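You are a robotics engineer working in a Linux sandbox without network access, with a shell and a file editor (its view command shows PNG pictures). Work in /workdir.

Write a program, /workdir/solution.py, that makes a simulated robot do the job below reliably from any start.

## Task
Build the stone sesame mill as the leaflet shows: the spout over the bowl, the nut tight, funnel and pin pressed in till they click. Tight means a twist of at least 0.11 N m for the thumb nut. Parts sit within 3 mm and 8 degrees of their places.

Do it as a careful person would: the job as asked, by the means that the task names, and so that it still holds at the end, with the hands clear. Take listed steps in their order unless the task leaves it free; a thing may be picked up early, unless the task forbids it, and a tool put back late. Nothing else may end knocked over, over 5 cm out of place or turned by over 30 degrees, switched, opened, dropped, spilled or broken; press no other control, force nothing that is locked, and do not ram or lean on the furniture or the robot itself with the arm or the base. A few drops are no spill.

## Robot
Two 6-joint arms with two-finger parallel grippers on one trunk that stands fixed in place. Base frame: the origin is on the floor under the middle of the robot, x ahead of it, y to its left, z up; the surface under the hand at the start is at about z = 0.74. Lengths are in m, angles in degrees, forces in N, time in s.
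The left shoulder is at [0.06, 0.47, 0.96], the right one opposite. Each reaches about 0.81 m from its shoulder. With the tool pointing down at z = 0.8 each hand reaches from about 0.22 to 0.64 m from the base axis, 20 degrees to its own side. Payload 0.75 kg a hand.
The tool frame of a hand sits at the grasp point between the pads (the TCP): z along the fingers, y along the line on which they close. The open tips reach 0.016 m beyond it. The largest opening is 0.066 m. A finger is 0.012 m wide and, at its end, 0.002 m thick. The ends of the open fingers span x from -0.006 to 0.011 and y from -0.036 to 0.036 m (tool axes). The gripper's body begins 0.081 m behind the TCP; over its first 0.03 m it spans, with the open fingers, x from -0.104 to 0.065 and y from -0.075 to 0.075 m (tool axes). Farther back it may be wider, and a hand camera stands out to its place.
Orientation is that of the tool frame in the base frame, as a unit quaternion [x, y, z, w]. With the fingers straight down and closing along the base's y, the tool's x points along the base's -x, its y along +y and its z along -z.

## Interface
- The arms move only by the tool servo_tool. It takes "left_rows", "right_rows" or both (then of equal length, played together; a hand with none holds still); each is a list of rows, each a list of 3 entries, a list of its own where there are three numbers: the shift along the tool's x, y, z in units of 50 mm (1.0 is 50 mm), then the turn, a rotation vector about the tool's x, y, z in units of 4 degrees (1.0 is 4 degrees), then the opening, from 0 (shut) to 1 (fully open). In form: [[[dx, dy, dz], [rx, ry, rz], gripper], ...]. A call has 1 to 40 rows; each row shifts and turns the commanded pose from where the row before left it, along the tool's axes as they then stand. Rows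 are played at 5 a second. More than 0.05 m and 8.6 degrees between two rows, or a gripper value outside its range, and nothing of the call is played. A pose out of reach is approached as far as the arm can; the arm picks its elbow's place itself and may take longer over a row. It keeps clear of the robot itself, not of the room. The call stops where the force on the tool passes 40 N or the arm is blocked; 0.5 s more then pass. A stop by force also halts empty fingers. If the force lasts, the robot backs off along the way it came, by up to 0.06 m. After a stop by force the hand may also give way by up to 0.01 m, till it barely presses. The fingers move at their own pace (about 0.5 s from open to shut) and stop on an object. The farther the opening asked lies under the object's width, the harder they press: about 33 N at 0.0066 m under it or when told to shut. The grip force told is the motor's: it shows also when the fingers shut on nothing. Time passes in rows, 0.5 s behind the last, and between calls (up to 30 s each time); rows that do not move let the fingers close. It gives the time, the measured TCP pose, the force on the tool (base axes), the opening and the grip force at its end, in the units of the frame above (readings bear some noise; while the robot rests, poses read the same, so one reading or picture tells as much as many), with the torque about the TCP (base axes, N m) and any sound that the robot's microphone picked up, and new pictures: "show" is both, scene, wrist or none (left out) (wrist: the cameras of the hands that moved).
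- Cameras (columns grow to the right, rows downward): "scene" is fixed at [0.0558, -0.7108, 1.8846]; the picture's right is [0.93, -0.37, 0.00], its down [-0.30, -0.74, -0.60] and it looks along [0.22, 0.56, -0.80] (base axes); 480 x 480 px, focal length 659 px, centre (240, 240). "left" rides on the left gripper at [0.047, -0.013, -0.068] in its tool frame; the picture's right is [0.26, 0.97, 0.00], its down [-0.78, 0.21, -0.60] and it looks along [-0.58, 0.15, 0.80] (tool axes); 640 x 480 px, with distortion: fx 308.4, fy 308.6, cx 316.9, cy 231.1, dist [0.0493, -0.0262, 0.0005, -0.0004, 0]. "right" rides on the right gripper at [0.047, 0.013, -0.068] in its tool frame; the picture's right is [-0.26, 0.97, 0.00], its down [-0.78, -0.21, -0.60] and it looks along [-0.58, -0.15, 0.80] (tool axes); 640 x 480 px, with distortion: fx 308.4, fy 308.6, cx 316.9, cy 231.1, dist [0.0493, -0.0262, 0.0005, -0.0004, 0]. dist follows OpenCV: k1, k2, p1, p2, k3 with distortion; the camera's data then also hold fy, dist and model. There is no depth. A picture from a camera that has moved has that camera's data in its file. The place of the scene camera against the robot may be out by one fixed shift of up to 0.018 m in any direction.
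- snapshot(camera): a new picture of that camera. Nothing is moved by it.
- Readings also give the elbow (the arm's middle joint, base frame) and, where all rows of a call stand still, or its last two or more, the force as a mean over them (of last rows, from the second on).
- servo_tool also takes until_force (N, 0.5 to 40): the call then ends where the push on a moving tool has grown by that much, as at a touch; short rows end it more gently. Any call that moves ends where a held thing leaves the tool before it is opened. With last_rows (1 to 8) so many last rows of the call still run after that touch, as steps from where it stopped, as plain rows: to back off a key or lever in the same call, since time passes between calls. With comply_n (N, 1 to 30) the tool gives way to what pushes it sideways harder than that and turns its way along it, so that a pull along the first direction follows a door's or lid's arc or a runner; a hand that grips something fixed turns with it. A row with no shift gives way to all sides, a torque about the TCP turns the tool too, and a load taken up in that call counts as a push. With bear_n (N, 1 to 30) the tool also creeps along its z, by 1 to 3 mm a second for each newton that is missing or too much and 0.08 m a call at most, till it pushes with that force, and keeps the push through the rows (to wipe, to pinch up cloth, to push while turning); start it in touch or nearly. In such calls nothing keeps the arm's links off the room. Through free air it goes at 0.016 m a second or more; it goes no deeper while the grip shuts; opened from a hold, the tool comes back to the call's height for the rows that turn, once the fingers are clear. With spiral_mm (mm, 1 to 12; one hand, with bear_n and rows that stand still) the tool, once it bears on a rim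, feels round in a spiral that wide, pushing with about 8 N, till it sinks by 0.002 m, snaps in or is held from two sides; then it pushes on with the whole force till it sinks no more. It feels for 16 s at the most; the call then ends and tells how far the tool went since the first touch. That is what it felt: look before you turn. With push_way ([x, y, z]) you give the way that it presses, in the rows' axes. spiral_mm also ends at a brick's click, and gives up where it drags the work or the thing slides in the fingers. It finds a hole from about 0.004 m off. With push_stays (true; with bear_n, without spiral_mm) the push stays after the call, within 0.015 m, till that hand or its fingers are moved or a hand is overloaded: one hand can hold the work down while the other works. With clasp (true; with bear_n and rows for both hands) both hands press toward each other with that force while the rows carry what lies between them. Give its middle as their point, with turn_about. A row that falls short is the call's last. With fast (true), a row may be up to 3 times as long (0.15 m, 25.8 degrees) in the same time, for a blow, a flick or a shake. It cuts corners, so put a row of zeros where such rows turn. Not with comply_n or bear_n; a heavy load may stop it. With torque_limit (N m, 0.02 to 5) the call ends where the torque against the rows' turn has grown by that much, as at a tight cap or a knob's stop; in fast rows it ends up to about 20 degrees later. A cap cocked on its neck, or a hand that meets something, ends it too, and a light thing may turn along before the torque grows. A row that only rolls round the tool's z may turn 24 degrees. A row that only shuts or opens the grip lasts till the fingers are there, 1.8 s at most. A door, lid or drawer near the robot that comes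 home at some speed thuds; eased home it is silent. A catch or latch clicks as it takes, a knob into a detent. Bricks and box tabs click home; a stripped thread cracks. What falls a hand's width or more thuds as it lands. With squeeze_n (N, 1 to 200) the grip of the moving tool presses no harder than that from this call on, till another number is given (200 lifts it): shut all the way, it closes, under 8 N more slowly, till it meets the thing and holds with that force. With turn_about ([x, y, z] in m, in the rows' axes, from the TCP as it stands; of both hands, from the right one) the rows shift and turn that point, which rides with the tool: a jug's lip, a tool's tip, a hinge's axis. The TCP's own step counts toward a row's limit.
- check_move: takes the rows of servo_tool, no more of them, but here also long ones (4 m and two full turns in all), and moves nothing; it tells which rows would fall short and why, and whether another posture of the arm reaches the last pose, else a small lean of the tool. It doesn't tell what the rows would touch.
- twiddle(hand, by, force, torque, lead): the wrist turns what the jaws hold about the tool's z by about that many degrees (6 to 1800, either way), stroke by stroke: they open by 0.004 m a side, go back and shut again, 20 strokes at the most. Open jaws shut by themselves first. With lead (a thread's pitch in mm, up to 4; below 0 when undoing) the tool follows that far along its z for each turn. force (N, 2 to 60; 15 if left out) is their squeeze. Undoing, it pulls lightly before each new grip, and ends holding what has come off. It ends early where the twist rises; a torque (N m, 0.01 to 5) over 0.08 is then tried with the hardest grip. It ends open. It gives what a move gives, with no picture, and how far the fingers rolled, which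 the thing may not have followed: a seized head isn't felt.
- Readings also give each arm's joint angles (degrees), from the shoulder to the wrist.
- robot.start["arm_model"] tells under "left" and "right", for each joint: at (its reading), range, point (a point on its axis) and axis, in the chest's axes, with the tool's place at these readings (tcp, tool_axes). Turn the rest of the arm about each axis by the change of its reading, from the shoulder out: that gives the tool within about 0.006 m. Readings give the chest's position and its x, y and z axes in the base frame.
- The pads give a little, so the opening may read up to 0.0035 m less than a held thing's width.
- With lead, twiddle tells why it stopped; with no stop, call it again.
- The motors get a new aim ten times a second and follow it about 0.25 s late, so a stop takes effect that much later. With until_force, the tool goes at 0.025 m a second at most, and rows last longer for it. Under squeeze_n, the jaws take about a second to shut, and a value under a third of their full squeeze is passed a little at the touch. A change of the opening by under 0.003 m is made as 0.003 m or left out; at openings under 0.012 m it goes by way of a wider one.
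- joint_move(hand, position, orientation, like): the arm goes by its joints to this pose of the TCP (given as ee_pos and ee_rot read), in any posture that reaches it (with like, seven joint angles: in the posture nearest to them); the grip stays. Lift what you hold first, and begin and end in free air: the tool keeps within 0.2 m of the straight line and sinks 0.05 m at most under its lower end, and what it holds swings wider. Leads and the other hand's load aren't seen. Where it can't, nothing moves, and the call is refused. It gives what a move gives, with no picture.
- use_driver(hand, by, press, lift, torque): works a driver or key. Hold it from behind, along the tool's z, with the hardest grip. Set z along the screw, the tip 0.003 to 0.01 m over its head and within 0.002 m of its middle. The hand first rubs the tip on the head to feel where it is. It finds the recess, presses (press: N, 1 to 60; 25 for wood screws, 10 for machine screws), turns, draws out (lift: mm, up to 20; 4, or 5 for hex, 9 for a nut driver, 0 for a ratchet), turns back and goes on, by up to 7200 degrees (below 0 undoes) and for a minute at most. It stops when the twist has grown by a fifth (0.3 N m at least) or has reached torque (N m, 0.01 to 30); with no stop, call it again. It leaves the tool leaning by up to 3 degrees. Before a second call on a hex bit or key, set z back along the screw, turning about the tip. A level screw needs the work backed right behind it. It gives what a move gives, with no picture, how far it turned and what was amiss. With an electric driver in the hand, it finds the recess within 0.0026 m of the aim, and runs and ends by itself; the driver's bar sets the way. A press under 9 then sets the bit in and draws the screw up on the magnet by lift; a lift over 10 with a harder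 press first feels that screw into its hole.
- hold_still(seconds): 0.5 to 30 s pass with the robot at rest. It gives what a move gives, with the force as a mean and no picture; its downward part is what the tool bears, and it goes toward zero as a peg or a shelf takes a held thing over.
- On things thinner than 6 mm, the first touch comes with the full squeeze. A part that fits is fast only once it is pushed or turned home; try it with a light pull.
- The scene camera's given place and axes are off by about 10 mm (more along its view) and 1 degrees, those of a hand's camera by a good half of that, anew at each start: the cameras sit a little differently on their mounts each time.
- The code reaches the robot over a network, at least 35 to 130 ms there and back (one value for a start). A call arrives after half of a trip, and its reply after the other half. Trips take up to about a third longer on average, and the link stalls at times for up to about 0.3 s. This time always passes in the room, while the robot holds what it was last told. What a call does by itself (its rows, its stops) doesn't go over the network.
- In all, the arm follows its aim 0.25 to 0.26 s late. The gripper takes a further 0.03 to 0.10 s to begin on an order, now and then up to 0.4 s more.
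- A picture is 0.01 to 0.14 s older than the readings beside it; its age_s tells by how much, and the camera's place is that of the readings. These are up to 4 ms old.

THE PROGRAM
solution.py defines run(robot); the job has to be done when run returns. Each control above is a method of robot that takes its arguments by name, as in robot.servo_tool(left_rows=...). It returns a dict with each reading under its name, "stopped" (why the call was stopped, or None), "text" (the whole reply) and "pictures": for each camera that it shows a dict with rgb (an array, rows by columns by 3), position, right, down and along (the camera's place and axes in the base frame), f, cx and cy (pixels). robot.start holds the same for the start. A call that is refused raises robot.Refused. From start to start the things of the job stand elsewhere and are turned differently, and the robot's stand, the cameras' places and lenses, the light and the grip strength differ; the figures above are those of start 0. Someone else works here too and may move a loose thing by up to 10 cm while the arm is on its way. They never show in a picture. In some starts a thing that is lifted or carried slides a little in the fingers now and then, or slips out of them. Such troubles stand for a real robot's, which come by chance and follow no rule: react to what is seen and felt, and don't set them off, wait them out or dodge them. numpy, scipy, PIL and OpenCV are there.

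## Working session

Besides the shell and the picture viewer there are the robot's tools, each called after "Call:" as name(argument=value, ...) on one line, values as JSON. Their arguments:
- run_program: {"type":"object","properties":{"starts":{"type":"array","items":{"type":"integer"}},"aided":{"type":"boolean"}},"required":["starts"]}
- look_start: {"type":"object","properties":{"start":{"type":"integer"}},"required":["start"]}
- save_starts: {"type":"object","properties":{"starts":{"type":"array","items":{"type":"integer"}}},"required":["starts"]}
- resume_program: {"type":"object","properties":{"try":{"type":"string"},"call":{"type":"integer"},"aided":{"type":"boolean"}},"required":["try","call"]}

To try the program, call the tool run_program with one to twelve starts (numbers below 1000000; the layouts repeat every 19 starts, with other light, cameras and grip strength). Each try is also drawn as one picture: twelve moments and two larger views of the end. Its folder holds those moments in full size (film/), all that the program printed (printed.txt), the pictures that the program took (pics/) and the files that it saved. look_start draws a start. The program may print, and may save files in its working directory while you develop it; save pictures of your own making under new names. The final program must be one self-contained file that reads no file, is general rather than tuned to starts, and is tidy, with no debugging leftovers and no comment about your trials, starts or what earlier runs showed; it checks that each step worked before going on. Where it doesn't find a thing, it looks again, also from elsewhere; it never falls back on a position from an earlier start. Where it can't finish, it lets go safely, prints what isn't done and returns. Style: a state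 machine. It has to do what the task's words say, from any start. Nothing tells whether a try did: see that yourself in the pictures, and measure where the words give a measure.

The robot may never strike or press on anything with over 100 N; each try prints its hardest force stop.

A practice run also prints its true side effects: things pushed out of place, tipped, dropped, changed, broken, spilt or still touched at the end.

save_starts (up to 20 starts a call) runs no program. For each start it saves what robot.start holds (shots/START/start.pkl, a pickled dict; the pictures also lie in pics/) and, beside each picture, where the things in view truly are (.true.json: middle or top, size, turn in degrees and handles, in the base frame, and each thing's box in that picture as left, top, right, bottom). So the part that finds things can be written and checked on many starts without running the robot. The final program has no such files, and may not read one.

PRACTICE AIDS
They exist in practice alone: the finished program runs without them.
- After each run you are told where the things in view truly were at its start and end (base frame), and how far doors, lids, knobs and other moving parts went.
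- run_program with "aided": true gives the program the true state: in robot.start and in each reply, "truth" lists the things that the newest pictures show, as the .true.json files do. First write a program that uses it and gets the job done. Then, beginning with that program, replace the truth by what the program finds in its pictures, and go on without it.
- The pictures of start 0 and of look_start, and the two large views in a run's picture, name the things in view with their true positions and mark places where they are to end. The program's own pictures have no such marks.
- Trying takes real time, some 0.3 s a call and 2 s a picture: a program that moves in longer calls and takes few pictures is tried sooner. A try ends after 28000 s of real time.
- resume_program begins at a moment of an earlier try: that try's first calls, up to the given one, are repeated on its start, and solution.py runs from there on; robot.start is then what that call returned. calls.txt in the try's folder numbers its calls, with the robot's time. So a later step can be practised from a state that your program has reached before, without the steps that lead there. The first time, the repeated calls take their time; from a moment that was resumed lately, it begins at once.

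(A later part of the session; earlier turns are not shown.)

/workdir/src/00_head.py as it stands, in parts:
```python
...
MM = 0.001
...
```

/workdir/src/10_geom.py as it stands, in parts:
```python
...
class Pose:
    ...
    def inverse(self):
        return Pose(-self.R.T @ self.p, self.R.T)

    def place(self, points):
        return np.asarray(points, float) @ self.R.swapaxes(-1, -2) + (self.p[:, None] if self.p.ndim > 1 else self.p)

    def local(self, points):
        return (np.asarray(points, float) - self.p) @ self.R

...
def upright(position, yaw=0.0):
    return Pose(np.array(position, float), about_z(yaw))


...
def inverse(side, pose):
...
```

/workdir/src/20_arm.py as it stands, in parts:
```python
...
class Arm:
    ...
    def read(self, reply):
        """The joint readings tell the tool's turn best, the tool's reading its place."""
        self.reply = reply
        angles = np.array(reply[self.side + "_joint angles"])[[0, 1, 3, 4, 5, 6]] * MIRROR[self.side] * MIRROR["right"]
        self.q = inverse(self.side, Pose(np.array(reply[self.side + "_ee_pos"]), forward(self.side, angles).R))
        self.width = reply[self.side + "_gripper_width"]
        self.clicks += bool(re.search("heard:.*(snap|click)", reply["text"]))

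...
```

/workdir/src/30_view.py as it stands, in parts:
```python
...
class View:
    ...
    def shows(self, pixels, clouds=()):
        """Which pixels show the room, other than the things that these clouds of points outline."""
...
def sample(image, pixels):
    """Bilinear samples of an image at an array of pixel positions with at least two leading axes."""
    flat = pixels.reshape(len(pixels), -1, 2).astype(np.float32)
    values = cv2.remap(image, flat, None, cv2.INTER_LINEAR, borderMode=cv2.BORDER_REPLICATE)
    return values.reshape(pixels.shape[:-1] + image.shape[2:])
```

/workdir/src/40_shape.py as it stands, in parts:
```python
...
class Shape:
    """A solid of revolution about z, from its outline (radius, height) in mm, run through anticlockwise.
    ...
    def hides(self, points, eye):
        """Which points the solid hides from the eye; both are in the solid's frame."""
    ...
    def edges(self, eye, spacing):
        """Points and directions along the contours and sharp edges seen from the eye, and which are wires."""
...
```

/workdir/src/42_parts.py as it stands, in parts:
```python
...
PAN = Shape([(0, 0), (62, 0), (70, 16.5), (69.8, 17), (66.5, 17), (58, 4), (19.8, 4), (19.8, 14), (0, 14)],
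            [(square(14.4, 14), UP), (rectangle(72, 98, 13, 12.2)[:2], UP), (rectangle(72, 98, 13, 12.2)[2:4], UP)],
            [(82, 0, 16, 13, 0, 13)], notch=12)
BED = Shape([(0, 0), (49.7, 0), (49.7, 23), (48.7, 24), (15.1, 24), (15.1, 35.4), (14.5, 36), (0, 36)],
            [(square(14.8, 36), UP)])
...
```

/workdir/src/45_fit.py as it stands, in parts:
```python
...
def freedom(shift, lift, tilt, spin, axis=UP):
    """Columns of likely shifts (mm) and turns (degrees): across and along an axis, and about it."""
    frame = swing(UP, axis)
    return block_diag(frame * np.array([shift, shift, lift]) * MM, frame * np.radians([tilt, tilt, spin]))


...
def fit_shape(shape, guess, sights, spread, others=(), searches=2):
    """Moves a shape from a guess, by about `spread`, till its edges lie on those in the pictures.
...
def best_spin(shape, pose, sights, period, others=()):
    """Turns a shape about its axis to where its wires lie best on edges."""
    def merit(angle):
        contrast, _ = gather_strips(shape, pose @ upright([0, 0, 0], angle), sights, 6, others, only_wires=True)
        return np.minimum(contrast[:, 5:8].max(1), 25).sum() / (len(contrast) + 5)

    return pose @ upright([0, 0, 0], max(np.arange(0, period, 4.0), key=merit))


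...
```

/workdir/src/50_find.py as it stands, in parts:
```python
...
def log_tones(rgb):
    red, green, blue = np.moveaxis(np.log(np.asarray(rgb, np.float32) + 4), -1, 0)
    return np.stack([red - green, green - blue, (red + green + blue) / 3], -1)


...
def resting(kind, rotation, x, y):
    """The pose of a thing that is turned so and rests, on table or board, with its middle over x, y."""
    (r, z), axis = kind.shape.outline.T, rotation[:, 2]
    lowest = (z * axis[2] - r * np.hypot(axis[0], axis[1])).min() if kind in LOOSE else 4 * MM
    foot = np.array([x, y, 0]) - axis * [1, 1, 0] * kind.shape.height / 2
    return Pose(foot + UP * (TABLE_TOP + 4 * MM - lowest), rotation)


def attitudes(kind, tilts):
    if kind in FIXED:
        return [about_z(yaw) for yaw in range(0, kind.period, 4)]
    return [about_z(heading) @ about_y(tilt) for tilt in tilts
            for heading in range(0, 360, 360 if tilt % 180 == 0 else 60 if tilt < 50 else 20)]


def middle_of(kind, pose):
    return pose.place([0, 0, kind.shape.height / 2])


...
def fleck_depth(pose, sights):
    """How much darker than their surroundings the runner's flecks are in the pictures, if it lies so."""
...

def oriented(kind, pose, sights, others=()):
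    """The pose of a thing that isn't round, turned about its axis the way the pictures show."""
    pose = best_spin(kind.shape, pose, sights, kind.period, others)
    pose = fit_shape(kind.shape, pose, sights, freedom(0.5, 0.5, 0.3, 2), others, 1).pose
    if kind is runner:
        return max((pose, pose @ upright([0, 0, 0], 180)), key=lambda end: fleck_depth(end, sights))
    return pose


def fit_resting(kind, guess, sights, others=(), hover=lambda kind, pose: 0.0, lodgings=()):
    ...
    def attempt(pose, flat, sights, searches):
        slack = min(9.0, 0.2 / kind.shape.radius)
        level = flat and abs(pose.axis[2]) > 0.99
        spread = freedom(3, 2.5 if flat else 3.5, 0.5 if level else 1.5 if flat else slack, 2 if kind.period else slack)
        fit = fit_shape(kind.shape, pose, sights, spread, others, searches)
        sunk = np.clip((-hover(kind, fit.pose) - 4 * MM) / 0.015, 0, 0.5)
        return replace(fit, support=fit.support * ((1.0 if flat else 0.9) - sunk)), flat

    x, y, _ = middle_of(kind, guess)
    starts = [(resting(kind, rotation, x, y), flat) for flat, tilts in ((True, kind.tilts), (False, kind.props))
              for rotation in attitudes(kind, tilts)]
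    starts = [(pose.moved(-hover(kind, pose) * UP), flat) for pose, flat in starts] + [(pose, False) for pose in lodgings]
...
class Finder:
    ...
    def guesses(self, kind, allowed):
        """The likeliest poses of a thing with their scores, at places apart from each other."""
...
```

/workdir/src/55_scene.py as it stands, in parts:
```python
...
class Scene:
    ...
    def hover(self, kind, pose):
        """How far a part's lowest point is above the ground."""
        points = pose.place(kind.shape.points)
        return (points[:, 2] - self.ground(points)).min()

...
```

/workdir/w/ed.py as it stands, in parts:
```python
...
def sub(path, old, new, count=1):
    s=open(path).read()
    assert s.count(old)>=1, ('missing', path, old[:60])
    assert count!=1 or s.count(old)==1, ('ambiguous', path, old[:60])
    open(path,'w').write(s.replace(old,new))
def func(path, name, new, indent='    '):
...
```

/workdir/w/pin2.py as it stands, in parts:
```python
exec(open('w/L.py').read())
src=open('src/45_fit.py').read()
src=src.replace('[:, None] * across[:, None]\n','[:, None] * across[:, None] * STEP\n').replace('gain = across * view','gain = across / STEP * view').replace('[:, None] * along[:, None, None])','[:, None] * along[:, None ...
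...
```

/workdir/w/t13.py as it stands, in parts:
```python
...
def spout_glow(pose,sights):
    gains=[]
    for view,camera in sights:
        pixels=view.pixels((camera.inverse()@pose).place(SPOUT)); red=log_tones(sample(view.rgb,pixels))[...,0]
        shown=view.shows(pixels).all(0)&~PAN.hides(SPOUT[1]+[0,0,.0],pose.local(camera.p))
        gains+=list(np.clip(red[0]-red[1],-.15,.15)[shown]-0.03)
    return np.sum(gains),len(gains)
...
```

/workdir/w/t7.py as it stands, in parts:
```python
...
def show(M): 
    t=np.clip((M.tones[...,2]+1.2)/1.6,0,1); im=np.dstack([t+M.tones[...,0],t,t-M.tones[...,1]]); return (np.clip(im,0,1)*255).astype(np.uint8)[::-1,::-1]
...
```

View /workdir/w/t0.png

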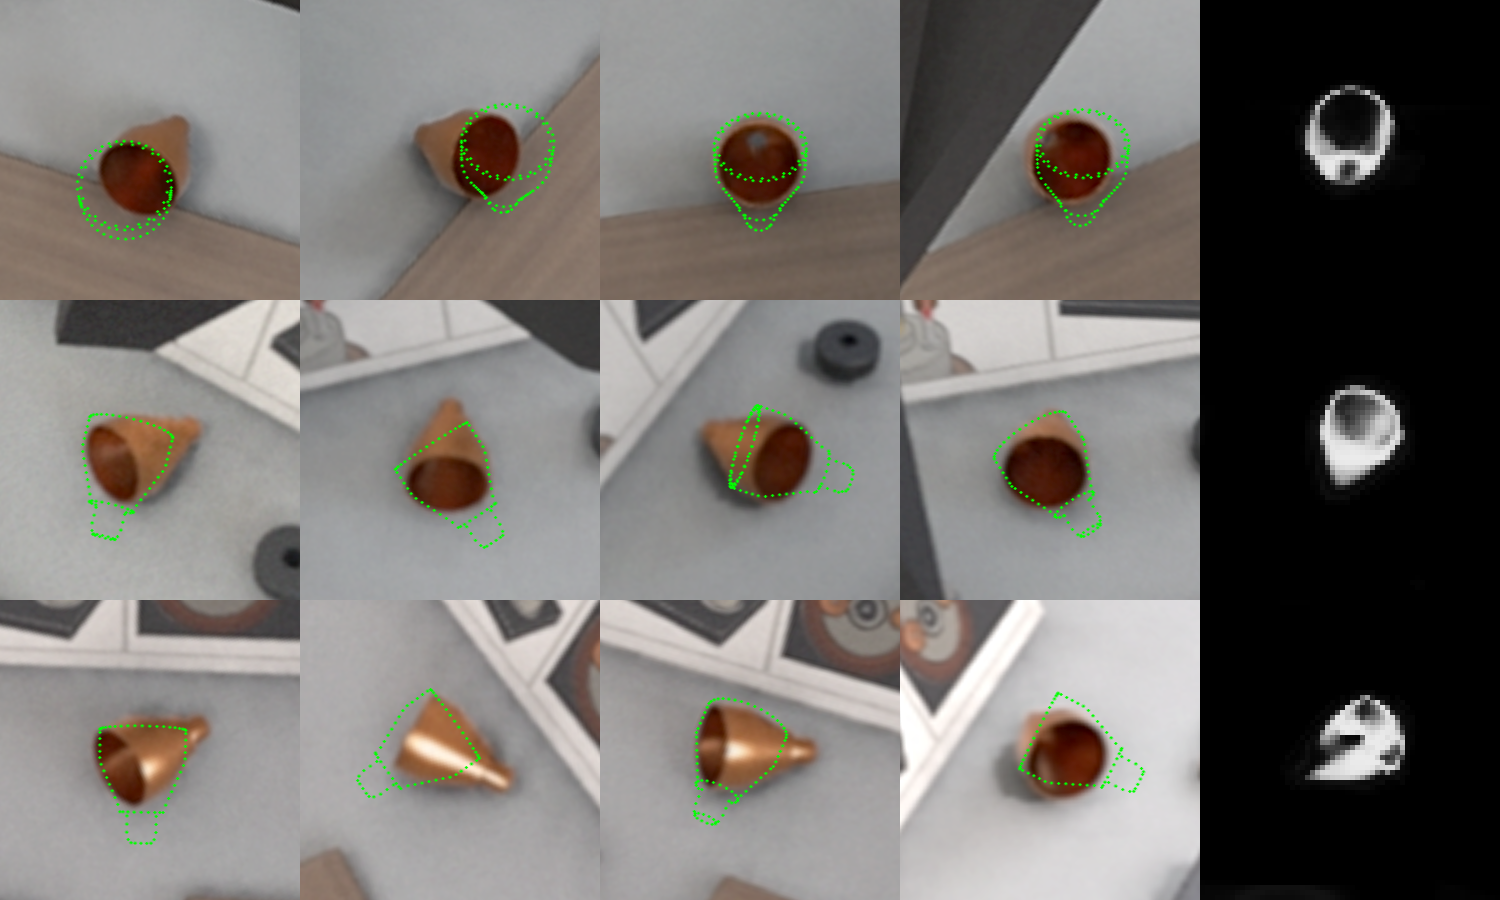

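```bash
cd /workdir; rm -rf w/src_bak8; cp -r src w/src_bak8; cat w/ed.py; sed -n 21,108p src/40_shape.py; cat > /tmp/e1.py <<'E'
exec(open('w/ed.py').read())
F='src/50_find.py'
func(F,'oriented','''def spout_glow(pose, sights):
    """How much redder than the ground beside it the pan's spout is in the pictures, if it lies so; 0 if it is hidden."""
    glow = 0.0
    for view, camera in sights:
        pixels = view.pixels((camera.inverse() @ pose).place(SPOUT))
        spout, beside = log_tones(sample(view.rgb, pixels))[..., 0]
        shown = view.shows(pixels).all(0) & ~PAN.hides(SPOUT[1], pose.local(camera.p))
        glow += np.sum(np.clip(spout - beside, -0.15, 0.15)[shown] - 0.03)
    return glow


def oriented(kind, pose, sights, others=(), trust=0.0):
    """The pose of a thing that isn't round, turned about its axis the way the pictures show.
    The pan's spout has to glow by `trust` more elsewhere than where the pose has it."""
    if kind is pan:
        glows = [spout_glow(pose @ upright([0, 0, 0], angle), sights) + trust * (angle == 0) for angle in range(0, 360, 10)]
        pose = pose @ upright([0, 0, 0], 10 * np.argmax(glows))
    pose = best_spin(kind.shape, pose, sights, 90 if kind is pan else kind.period, others)
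    pose = fit_shape(kind.shape, pose, sights, freedom(0.5, 0.5, 0.3, 2), others, 1).pose
    if kind is runner:
        return max((pose, pose @ upright([0, 0, 0], 180)), key=lambda end: fleck_depth(end, sights))
    return pose
''',indent='')
sub('src/42_parts.py','BED = Shape(','''# Points on the spout, and as many beside it.
SPOUT = np.array([[(x, y, z) for x in (76, 82, 88, 94) for y, z in ((-outer, 10), (-inner, 4), (inner, 4), (outer, 10))]
                  for inner, outer in ((5, 12), (24, 30))]) * MM
BED = Shape(''')
sub('src/45_fit.py','''        return np.minimum(contrast[:, 5:8].max(1), 25).sum() / (len(contrast) + 5)

    return pose @ upright([0, 0, 0], max(np.arange(0, period, 4.0), key=merit))''','''        return np.minimum(contrast[:, 5:8].max(1), 25).sum() / (len(contrast) + 5)

    return pose @ upright([0, 0, 0], max(np.arange(-period / 2, period / 2, 3.0), key=merit))''')
sub('src/45_fit.py','"""Turns a shape about its axis to where its wires lie best on edges."""','"""Turns a shape about its axis, by half a period at most, to where its wires lie best on edges."""')
sub(F,'''        spread = freedom(3, 2.5 if flat else 3.5, 0.5 if level else 1.5 if flat else slack, 2 if kind.period else slack)
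        fit = fit_shape(kind.shape, pose, sights, spread, others, searches)
        sunk = np.clip((-hover(kind, fit.pose) - 4 * MM) / 0.015, 0, 0.5)
        return replace(fit, support=fit.support * ((1.0 if flat else 0.9) - sunk)), flat

    x, y, _ = middle_of(kind, guess)
    starts = [(resting(kind, rotation, x, y), flat) for flat, tilts in ((True, kind.tilts), (False, kind.props))
              for rotation in attitudes(kind, tilts)]''','''        spread = freedom(shift, 2.5 if flat else 3.5, 0.5 if level else 1.5 if flat else slack, 2 if kind.period else slack)
        fit = fit_shape(kind.shape, pose, sights, spread, others, searches)
        sunk = np.clip((-hover(kind, fit.pose) - 4 * MM) / 0.015, 0, 0.5)
        return replace(fit, support=fit.support * ((1.0 if flat else 0.9) - sunk) * min(fit.count / 30, 1)), flat

    # The funnel's bulk lies toward its mouth, and its hollow misleads guesses.
    shift, bulk = (6, 8 * MM) if kind is funnel else (3, 0.0)
    spot = middle_of(kind, guess) + bulk * guess.axis
    starts = [(resting(kind, rotation, *(spot - bulk * rotation[:, 2])[:2]), flat)
              for flat, tilts in ((True, kind.tilts), (False, kind.props)) for rotation in attitudes(kind, tilts)]''')
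E
python /tmp/e1.py; export OMP_NUM_THREADS=1; python w/t15.py
```

```text
import sys
def sub(path, old, new, count=1):
    s=open(path).read()
    assert s.count(old)>=1, ('missing', path, old[:60])
    assert count!=1 or s.count(old)==1, ('ambiguous', path, old[:60])
    open(path,'w').write(s.replace(old,new))
def func(path, name, new, indent='    '):
    "replaces the def of that name"
    import re
    s=open(path).read()
    m=re.search(r'^%sdef %s\(.*?(?=^%s\S|^\S|\Z)'%(indent,name,indent) if indent else r'^def %s\(.*?(?=^\S|\Z)'%name, s, re.S|re.M)
    assert m, name
    tail=re.search(r'\n*$', m.group(0)).group(0)
    open(path,'w').write(s[:m.start()]+new.strip('\n')+tail+s[m.end():] if new else s[:m.start()]+s[m.end():])
class Shape:
    """A solid of revolution about z, from its outline (radius, height) in mm, run through anticlockwise.

    `wires` are further sharp edges, each a polyline with the direction it can be seen from. `blocks` are
    further solids, each an upright prism: x, y, half length, half width, added radius, top. `notch` is the
    half angle about the x axis in which the outermost rim is missing.
    """

    CELL, HALO = 0.25 * MM, 0.04

    def __init__(self, outline, wires=(), blocks=(), notch=0.0):
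        self.outline = np.array(outline or [(0, 0), (0, 1), (0, 2)], float) * MM
        self.radius, self.height = self.outline.max(0)
        self.notch, self.blocks = notch, np.array(blocks, float).reshape(-1, 6) * MM
        self.extent = max([self.radius] + [np.hypot(abs(x) + a, abs(y) + b) + r for x, y, a, b, r, _ in self.blocks])
        along = np.roll(self.outline, -1, 0) - self.outline
        self.normals = unit(np.c_[along[:, 1], -along[:, 0]])
        lines = [(a * MM, b * MM, facing) for wire, facing in wires
                 for a, b in zip(np.array(wire, float), np.array(wire, float)[1:])]
        self.wires = np.array(lines, float).reshape(-1, 3, 3)
        self.wire_length = np.linalg.norm(self.wires[:, 1] - self.wires[:, 0], axis=1).sum()
        inside = np.zeros(np.int32(np.array([self.height, self.radius]) / self.CELL) + 4, np.uint8)
        cv2.fillPoly(inside, [np.int32(np.round(self.outline / self.CELL + [0, 1]))], 1)
        self.core = ndimage.distance_transform_edt(inside) > 2.5
        halo = round(self.HALO / self.CELL)
        self.distances = np.float32(ndimage.distance_transform_edt(1 - np.pad(inside, ((halo, halo), (0, halo)))) * self.CELL)

    def gap(self, points):
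        """Distances from points in the solid's frame to the solid, up to the halo's width."""
        x, y, z = points.T
        rows = np.clip((z + self.HALO) / self.CELL + 1.5, 0, self.distances.shape[0] - 1).astype(int)
        gap = self.distances[rows, np.minimum(np.hypot(x, y) / self.CELL + 0.5, self.distances.shape[1] - 1).astype(int)]
        for bx, by, length, width, radius, top in self.blocks:
            beside = np.hypot(np.maximum(np.abs(x - bx) - length, 0), np.maximum(np.abs(y - by) - width, 0)) - radius
            gap = np.minimum(gap, np.hypot(np.maximum(beside, 0), np.maximum(np.maximum(z - top, -z), 0)))
        return gap

    def hides(self, points, eye):
        """Which points the solid hides from the eye; both are in the solid's frame."""
        direction = unit(eye - points)
        size = np.hypot(self.radius, self.height / 2)
        middle = ((np.array([0, 0, self.height / 2]) - points) * direction).sum(1)
        first = np.clip(middle - size, 0.001, None)
        last = np.clip(middle + size, first, np.linalg.norm(eye - points, axis=1))
        steps = first[:, None] + (last - first)[:, None] * np.linspace(0, 1, 48) ** 1.6
        probes = points[:, None] + steps[..., None] * direction[:, None]
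        rows = np.clip(probes[..., 2] / self.CELL + 1.5, 0, self.core.shape[0] - 1).astype(int)
        columns = np.clip(np.hypot(probes[..., 0], probes[..., 1]) / self.CELL + 0.5, 0, self.core.shape[1] - 1)
        return self.core[rows, columns.astype(int)].any(1)

    def edges(self, eye, spacing):
        """Points and directions along the contours and sharp edges seen from the eye, and which are wires."""
        (r, z), (nr, nz) = self.outline.T, self.normals.T
        reach, toward = np.hypot(eye[0], eye[1]), np.arctan2(eye[1], eye[0])
        counts = np.where(r > 0, np.maximum(2 * np.pi * r / spacing, 12), 0).astype(int)
        corner = np.repeat(np.arange(len(r)), counts)
        angle = 2 * np.pi * (np.arange(len(corner)) - np.repeat(np.cumsum(counts) - counts, counts)) / counts[corner]
        front = [nr[k] * (reach * np.cos(angle - toward) - r[corner]) + nz[k] * (eye[2] - z[corner]) > 0
                 for k in (corner - 1, corner)]
        bend = nr[corner - 1] * nz[corner] - nz[corner - 1] * nr[corner]
        keep = ((front[0] != front[1]) & (bend > 0)) | (front[0] & front[1] & (bend > 0.85))
        keep &= (np.cos(angle) <= np.cos(np.radians(self.notch))) | (r[corner] < 0.7 * self.radius)
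        corner, angle = corner[keep], angle[keep]
        circles = np.c_[r[corner] * np.cos(angle), r[corner] * np.sin(angle), z[corner]]
        tangents = np.c_[-np.sin(angle), np.cos(angle), np.zeros(len(angle))]
        walls = np.flatnonzero(nr > 0.2)
        grazing = (r - nz * (eye[2] - z) / np.maximum(nr, 0.2))[walls] / reach
        walls, offset = np.tile(walls[np.abs(grazing) < 1], 2), np.arccos(grazing[np.abs(grazing) < 1])
        angle = toward + np.r_[offset, -offset]
        starts, ends = (np.c_[r[k] * np.cos(angle), r[k] * np.sin(angle), z[k]] for k in (walls, (walls + 1) % len(r)))
        long = np.linalg.norm(ends - starts, axis=1) > 0.6 * spacing
        sides, side_tangents, _ = pieces(starts[long], ends[long], spacing)
        wires = self.wires[((eye - self.wires[:, 0]) * self.wires[:, 2]).sum(1) > 0]
        wire_points, wire_tangents, _ = pieces(wires[:, 0], wires[:, 1], spacing)
        points = np.vstack([circles, sides, wire_points])
        seen = ~self.hides(points, eye)
        wired = np.arange(len(points)) >= len(circles) + len(sides)
        return points[seen], np.vstack([tangents, side_tangents, wire_tangents])[seen], wired[seen]

    @cached_property
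    def points(self):
        """Points spread over the surface."""
        corners, spacing = np.c_[self.outline, np.zeros(len(self.outline))], 2 * MM + self.radius / 15
        circles = np.vstack([corners, pieces(corners, np.roll(corners, -1, 0), spacing)[0]])
        return np.vstack([ring(r, z, count=int(2 * np.pi * r / spacing) + 1) for r, z, _ in circles]
                         + [rectangle(x - a, x + a, b, z) for x, _, a, b, _, top in self.blocks for z in (0.7 * top, top)])


50 [0.607, -0.231, 0.756] [([0.58, -0.23, 0.766], 0, 0, 0.29)]
   settled 0.19 [ 0.585 -0.229  0.757] from truth 0.52 [ 0.608 -0.234  0.755] 171
54 [0.625, 0.031, 0.752] [([0.604, 0.032, 0.757], 20, 71, 0.2)]
   settled 0.53 [0.627 0.031 0.753] from truth 0.55 [0.627 0.031 0.753] 163
57 [0.613, -0.073, 0.752] [([0.596, -0.07, 0.757], 0, 71, 0.23)]
   settled 0.63 [ 0.615 -0.078  0.753] from truth 0.61 [ 0.615 -0.078  0.753] 127
```

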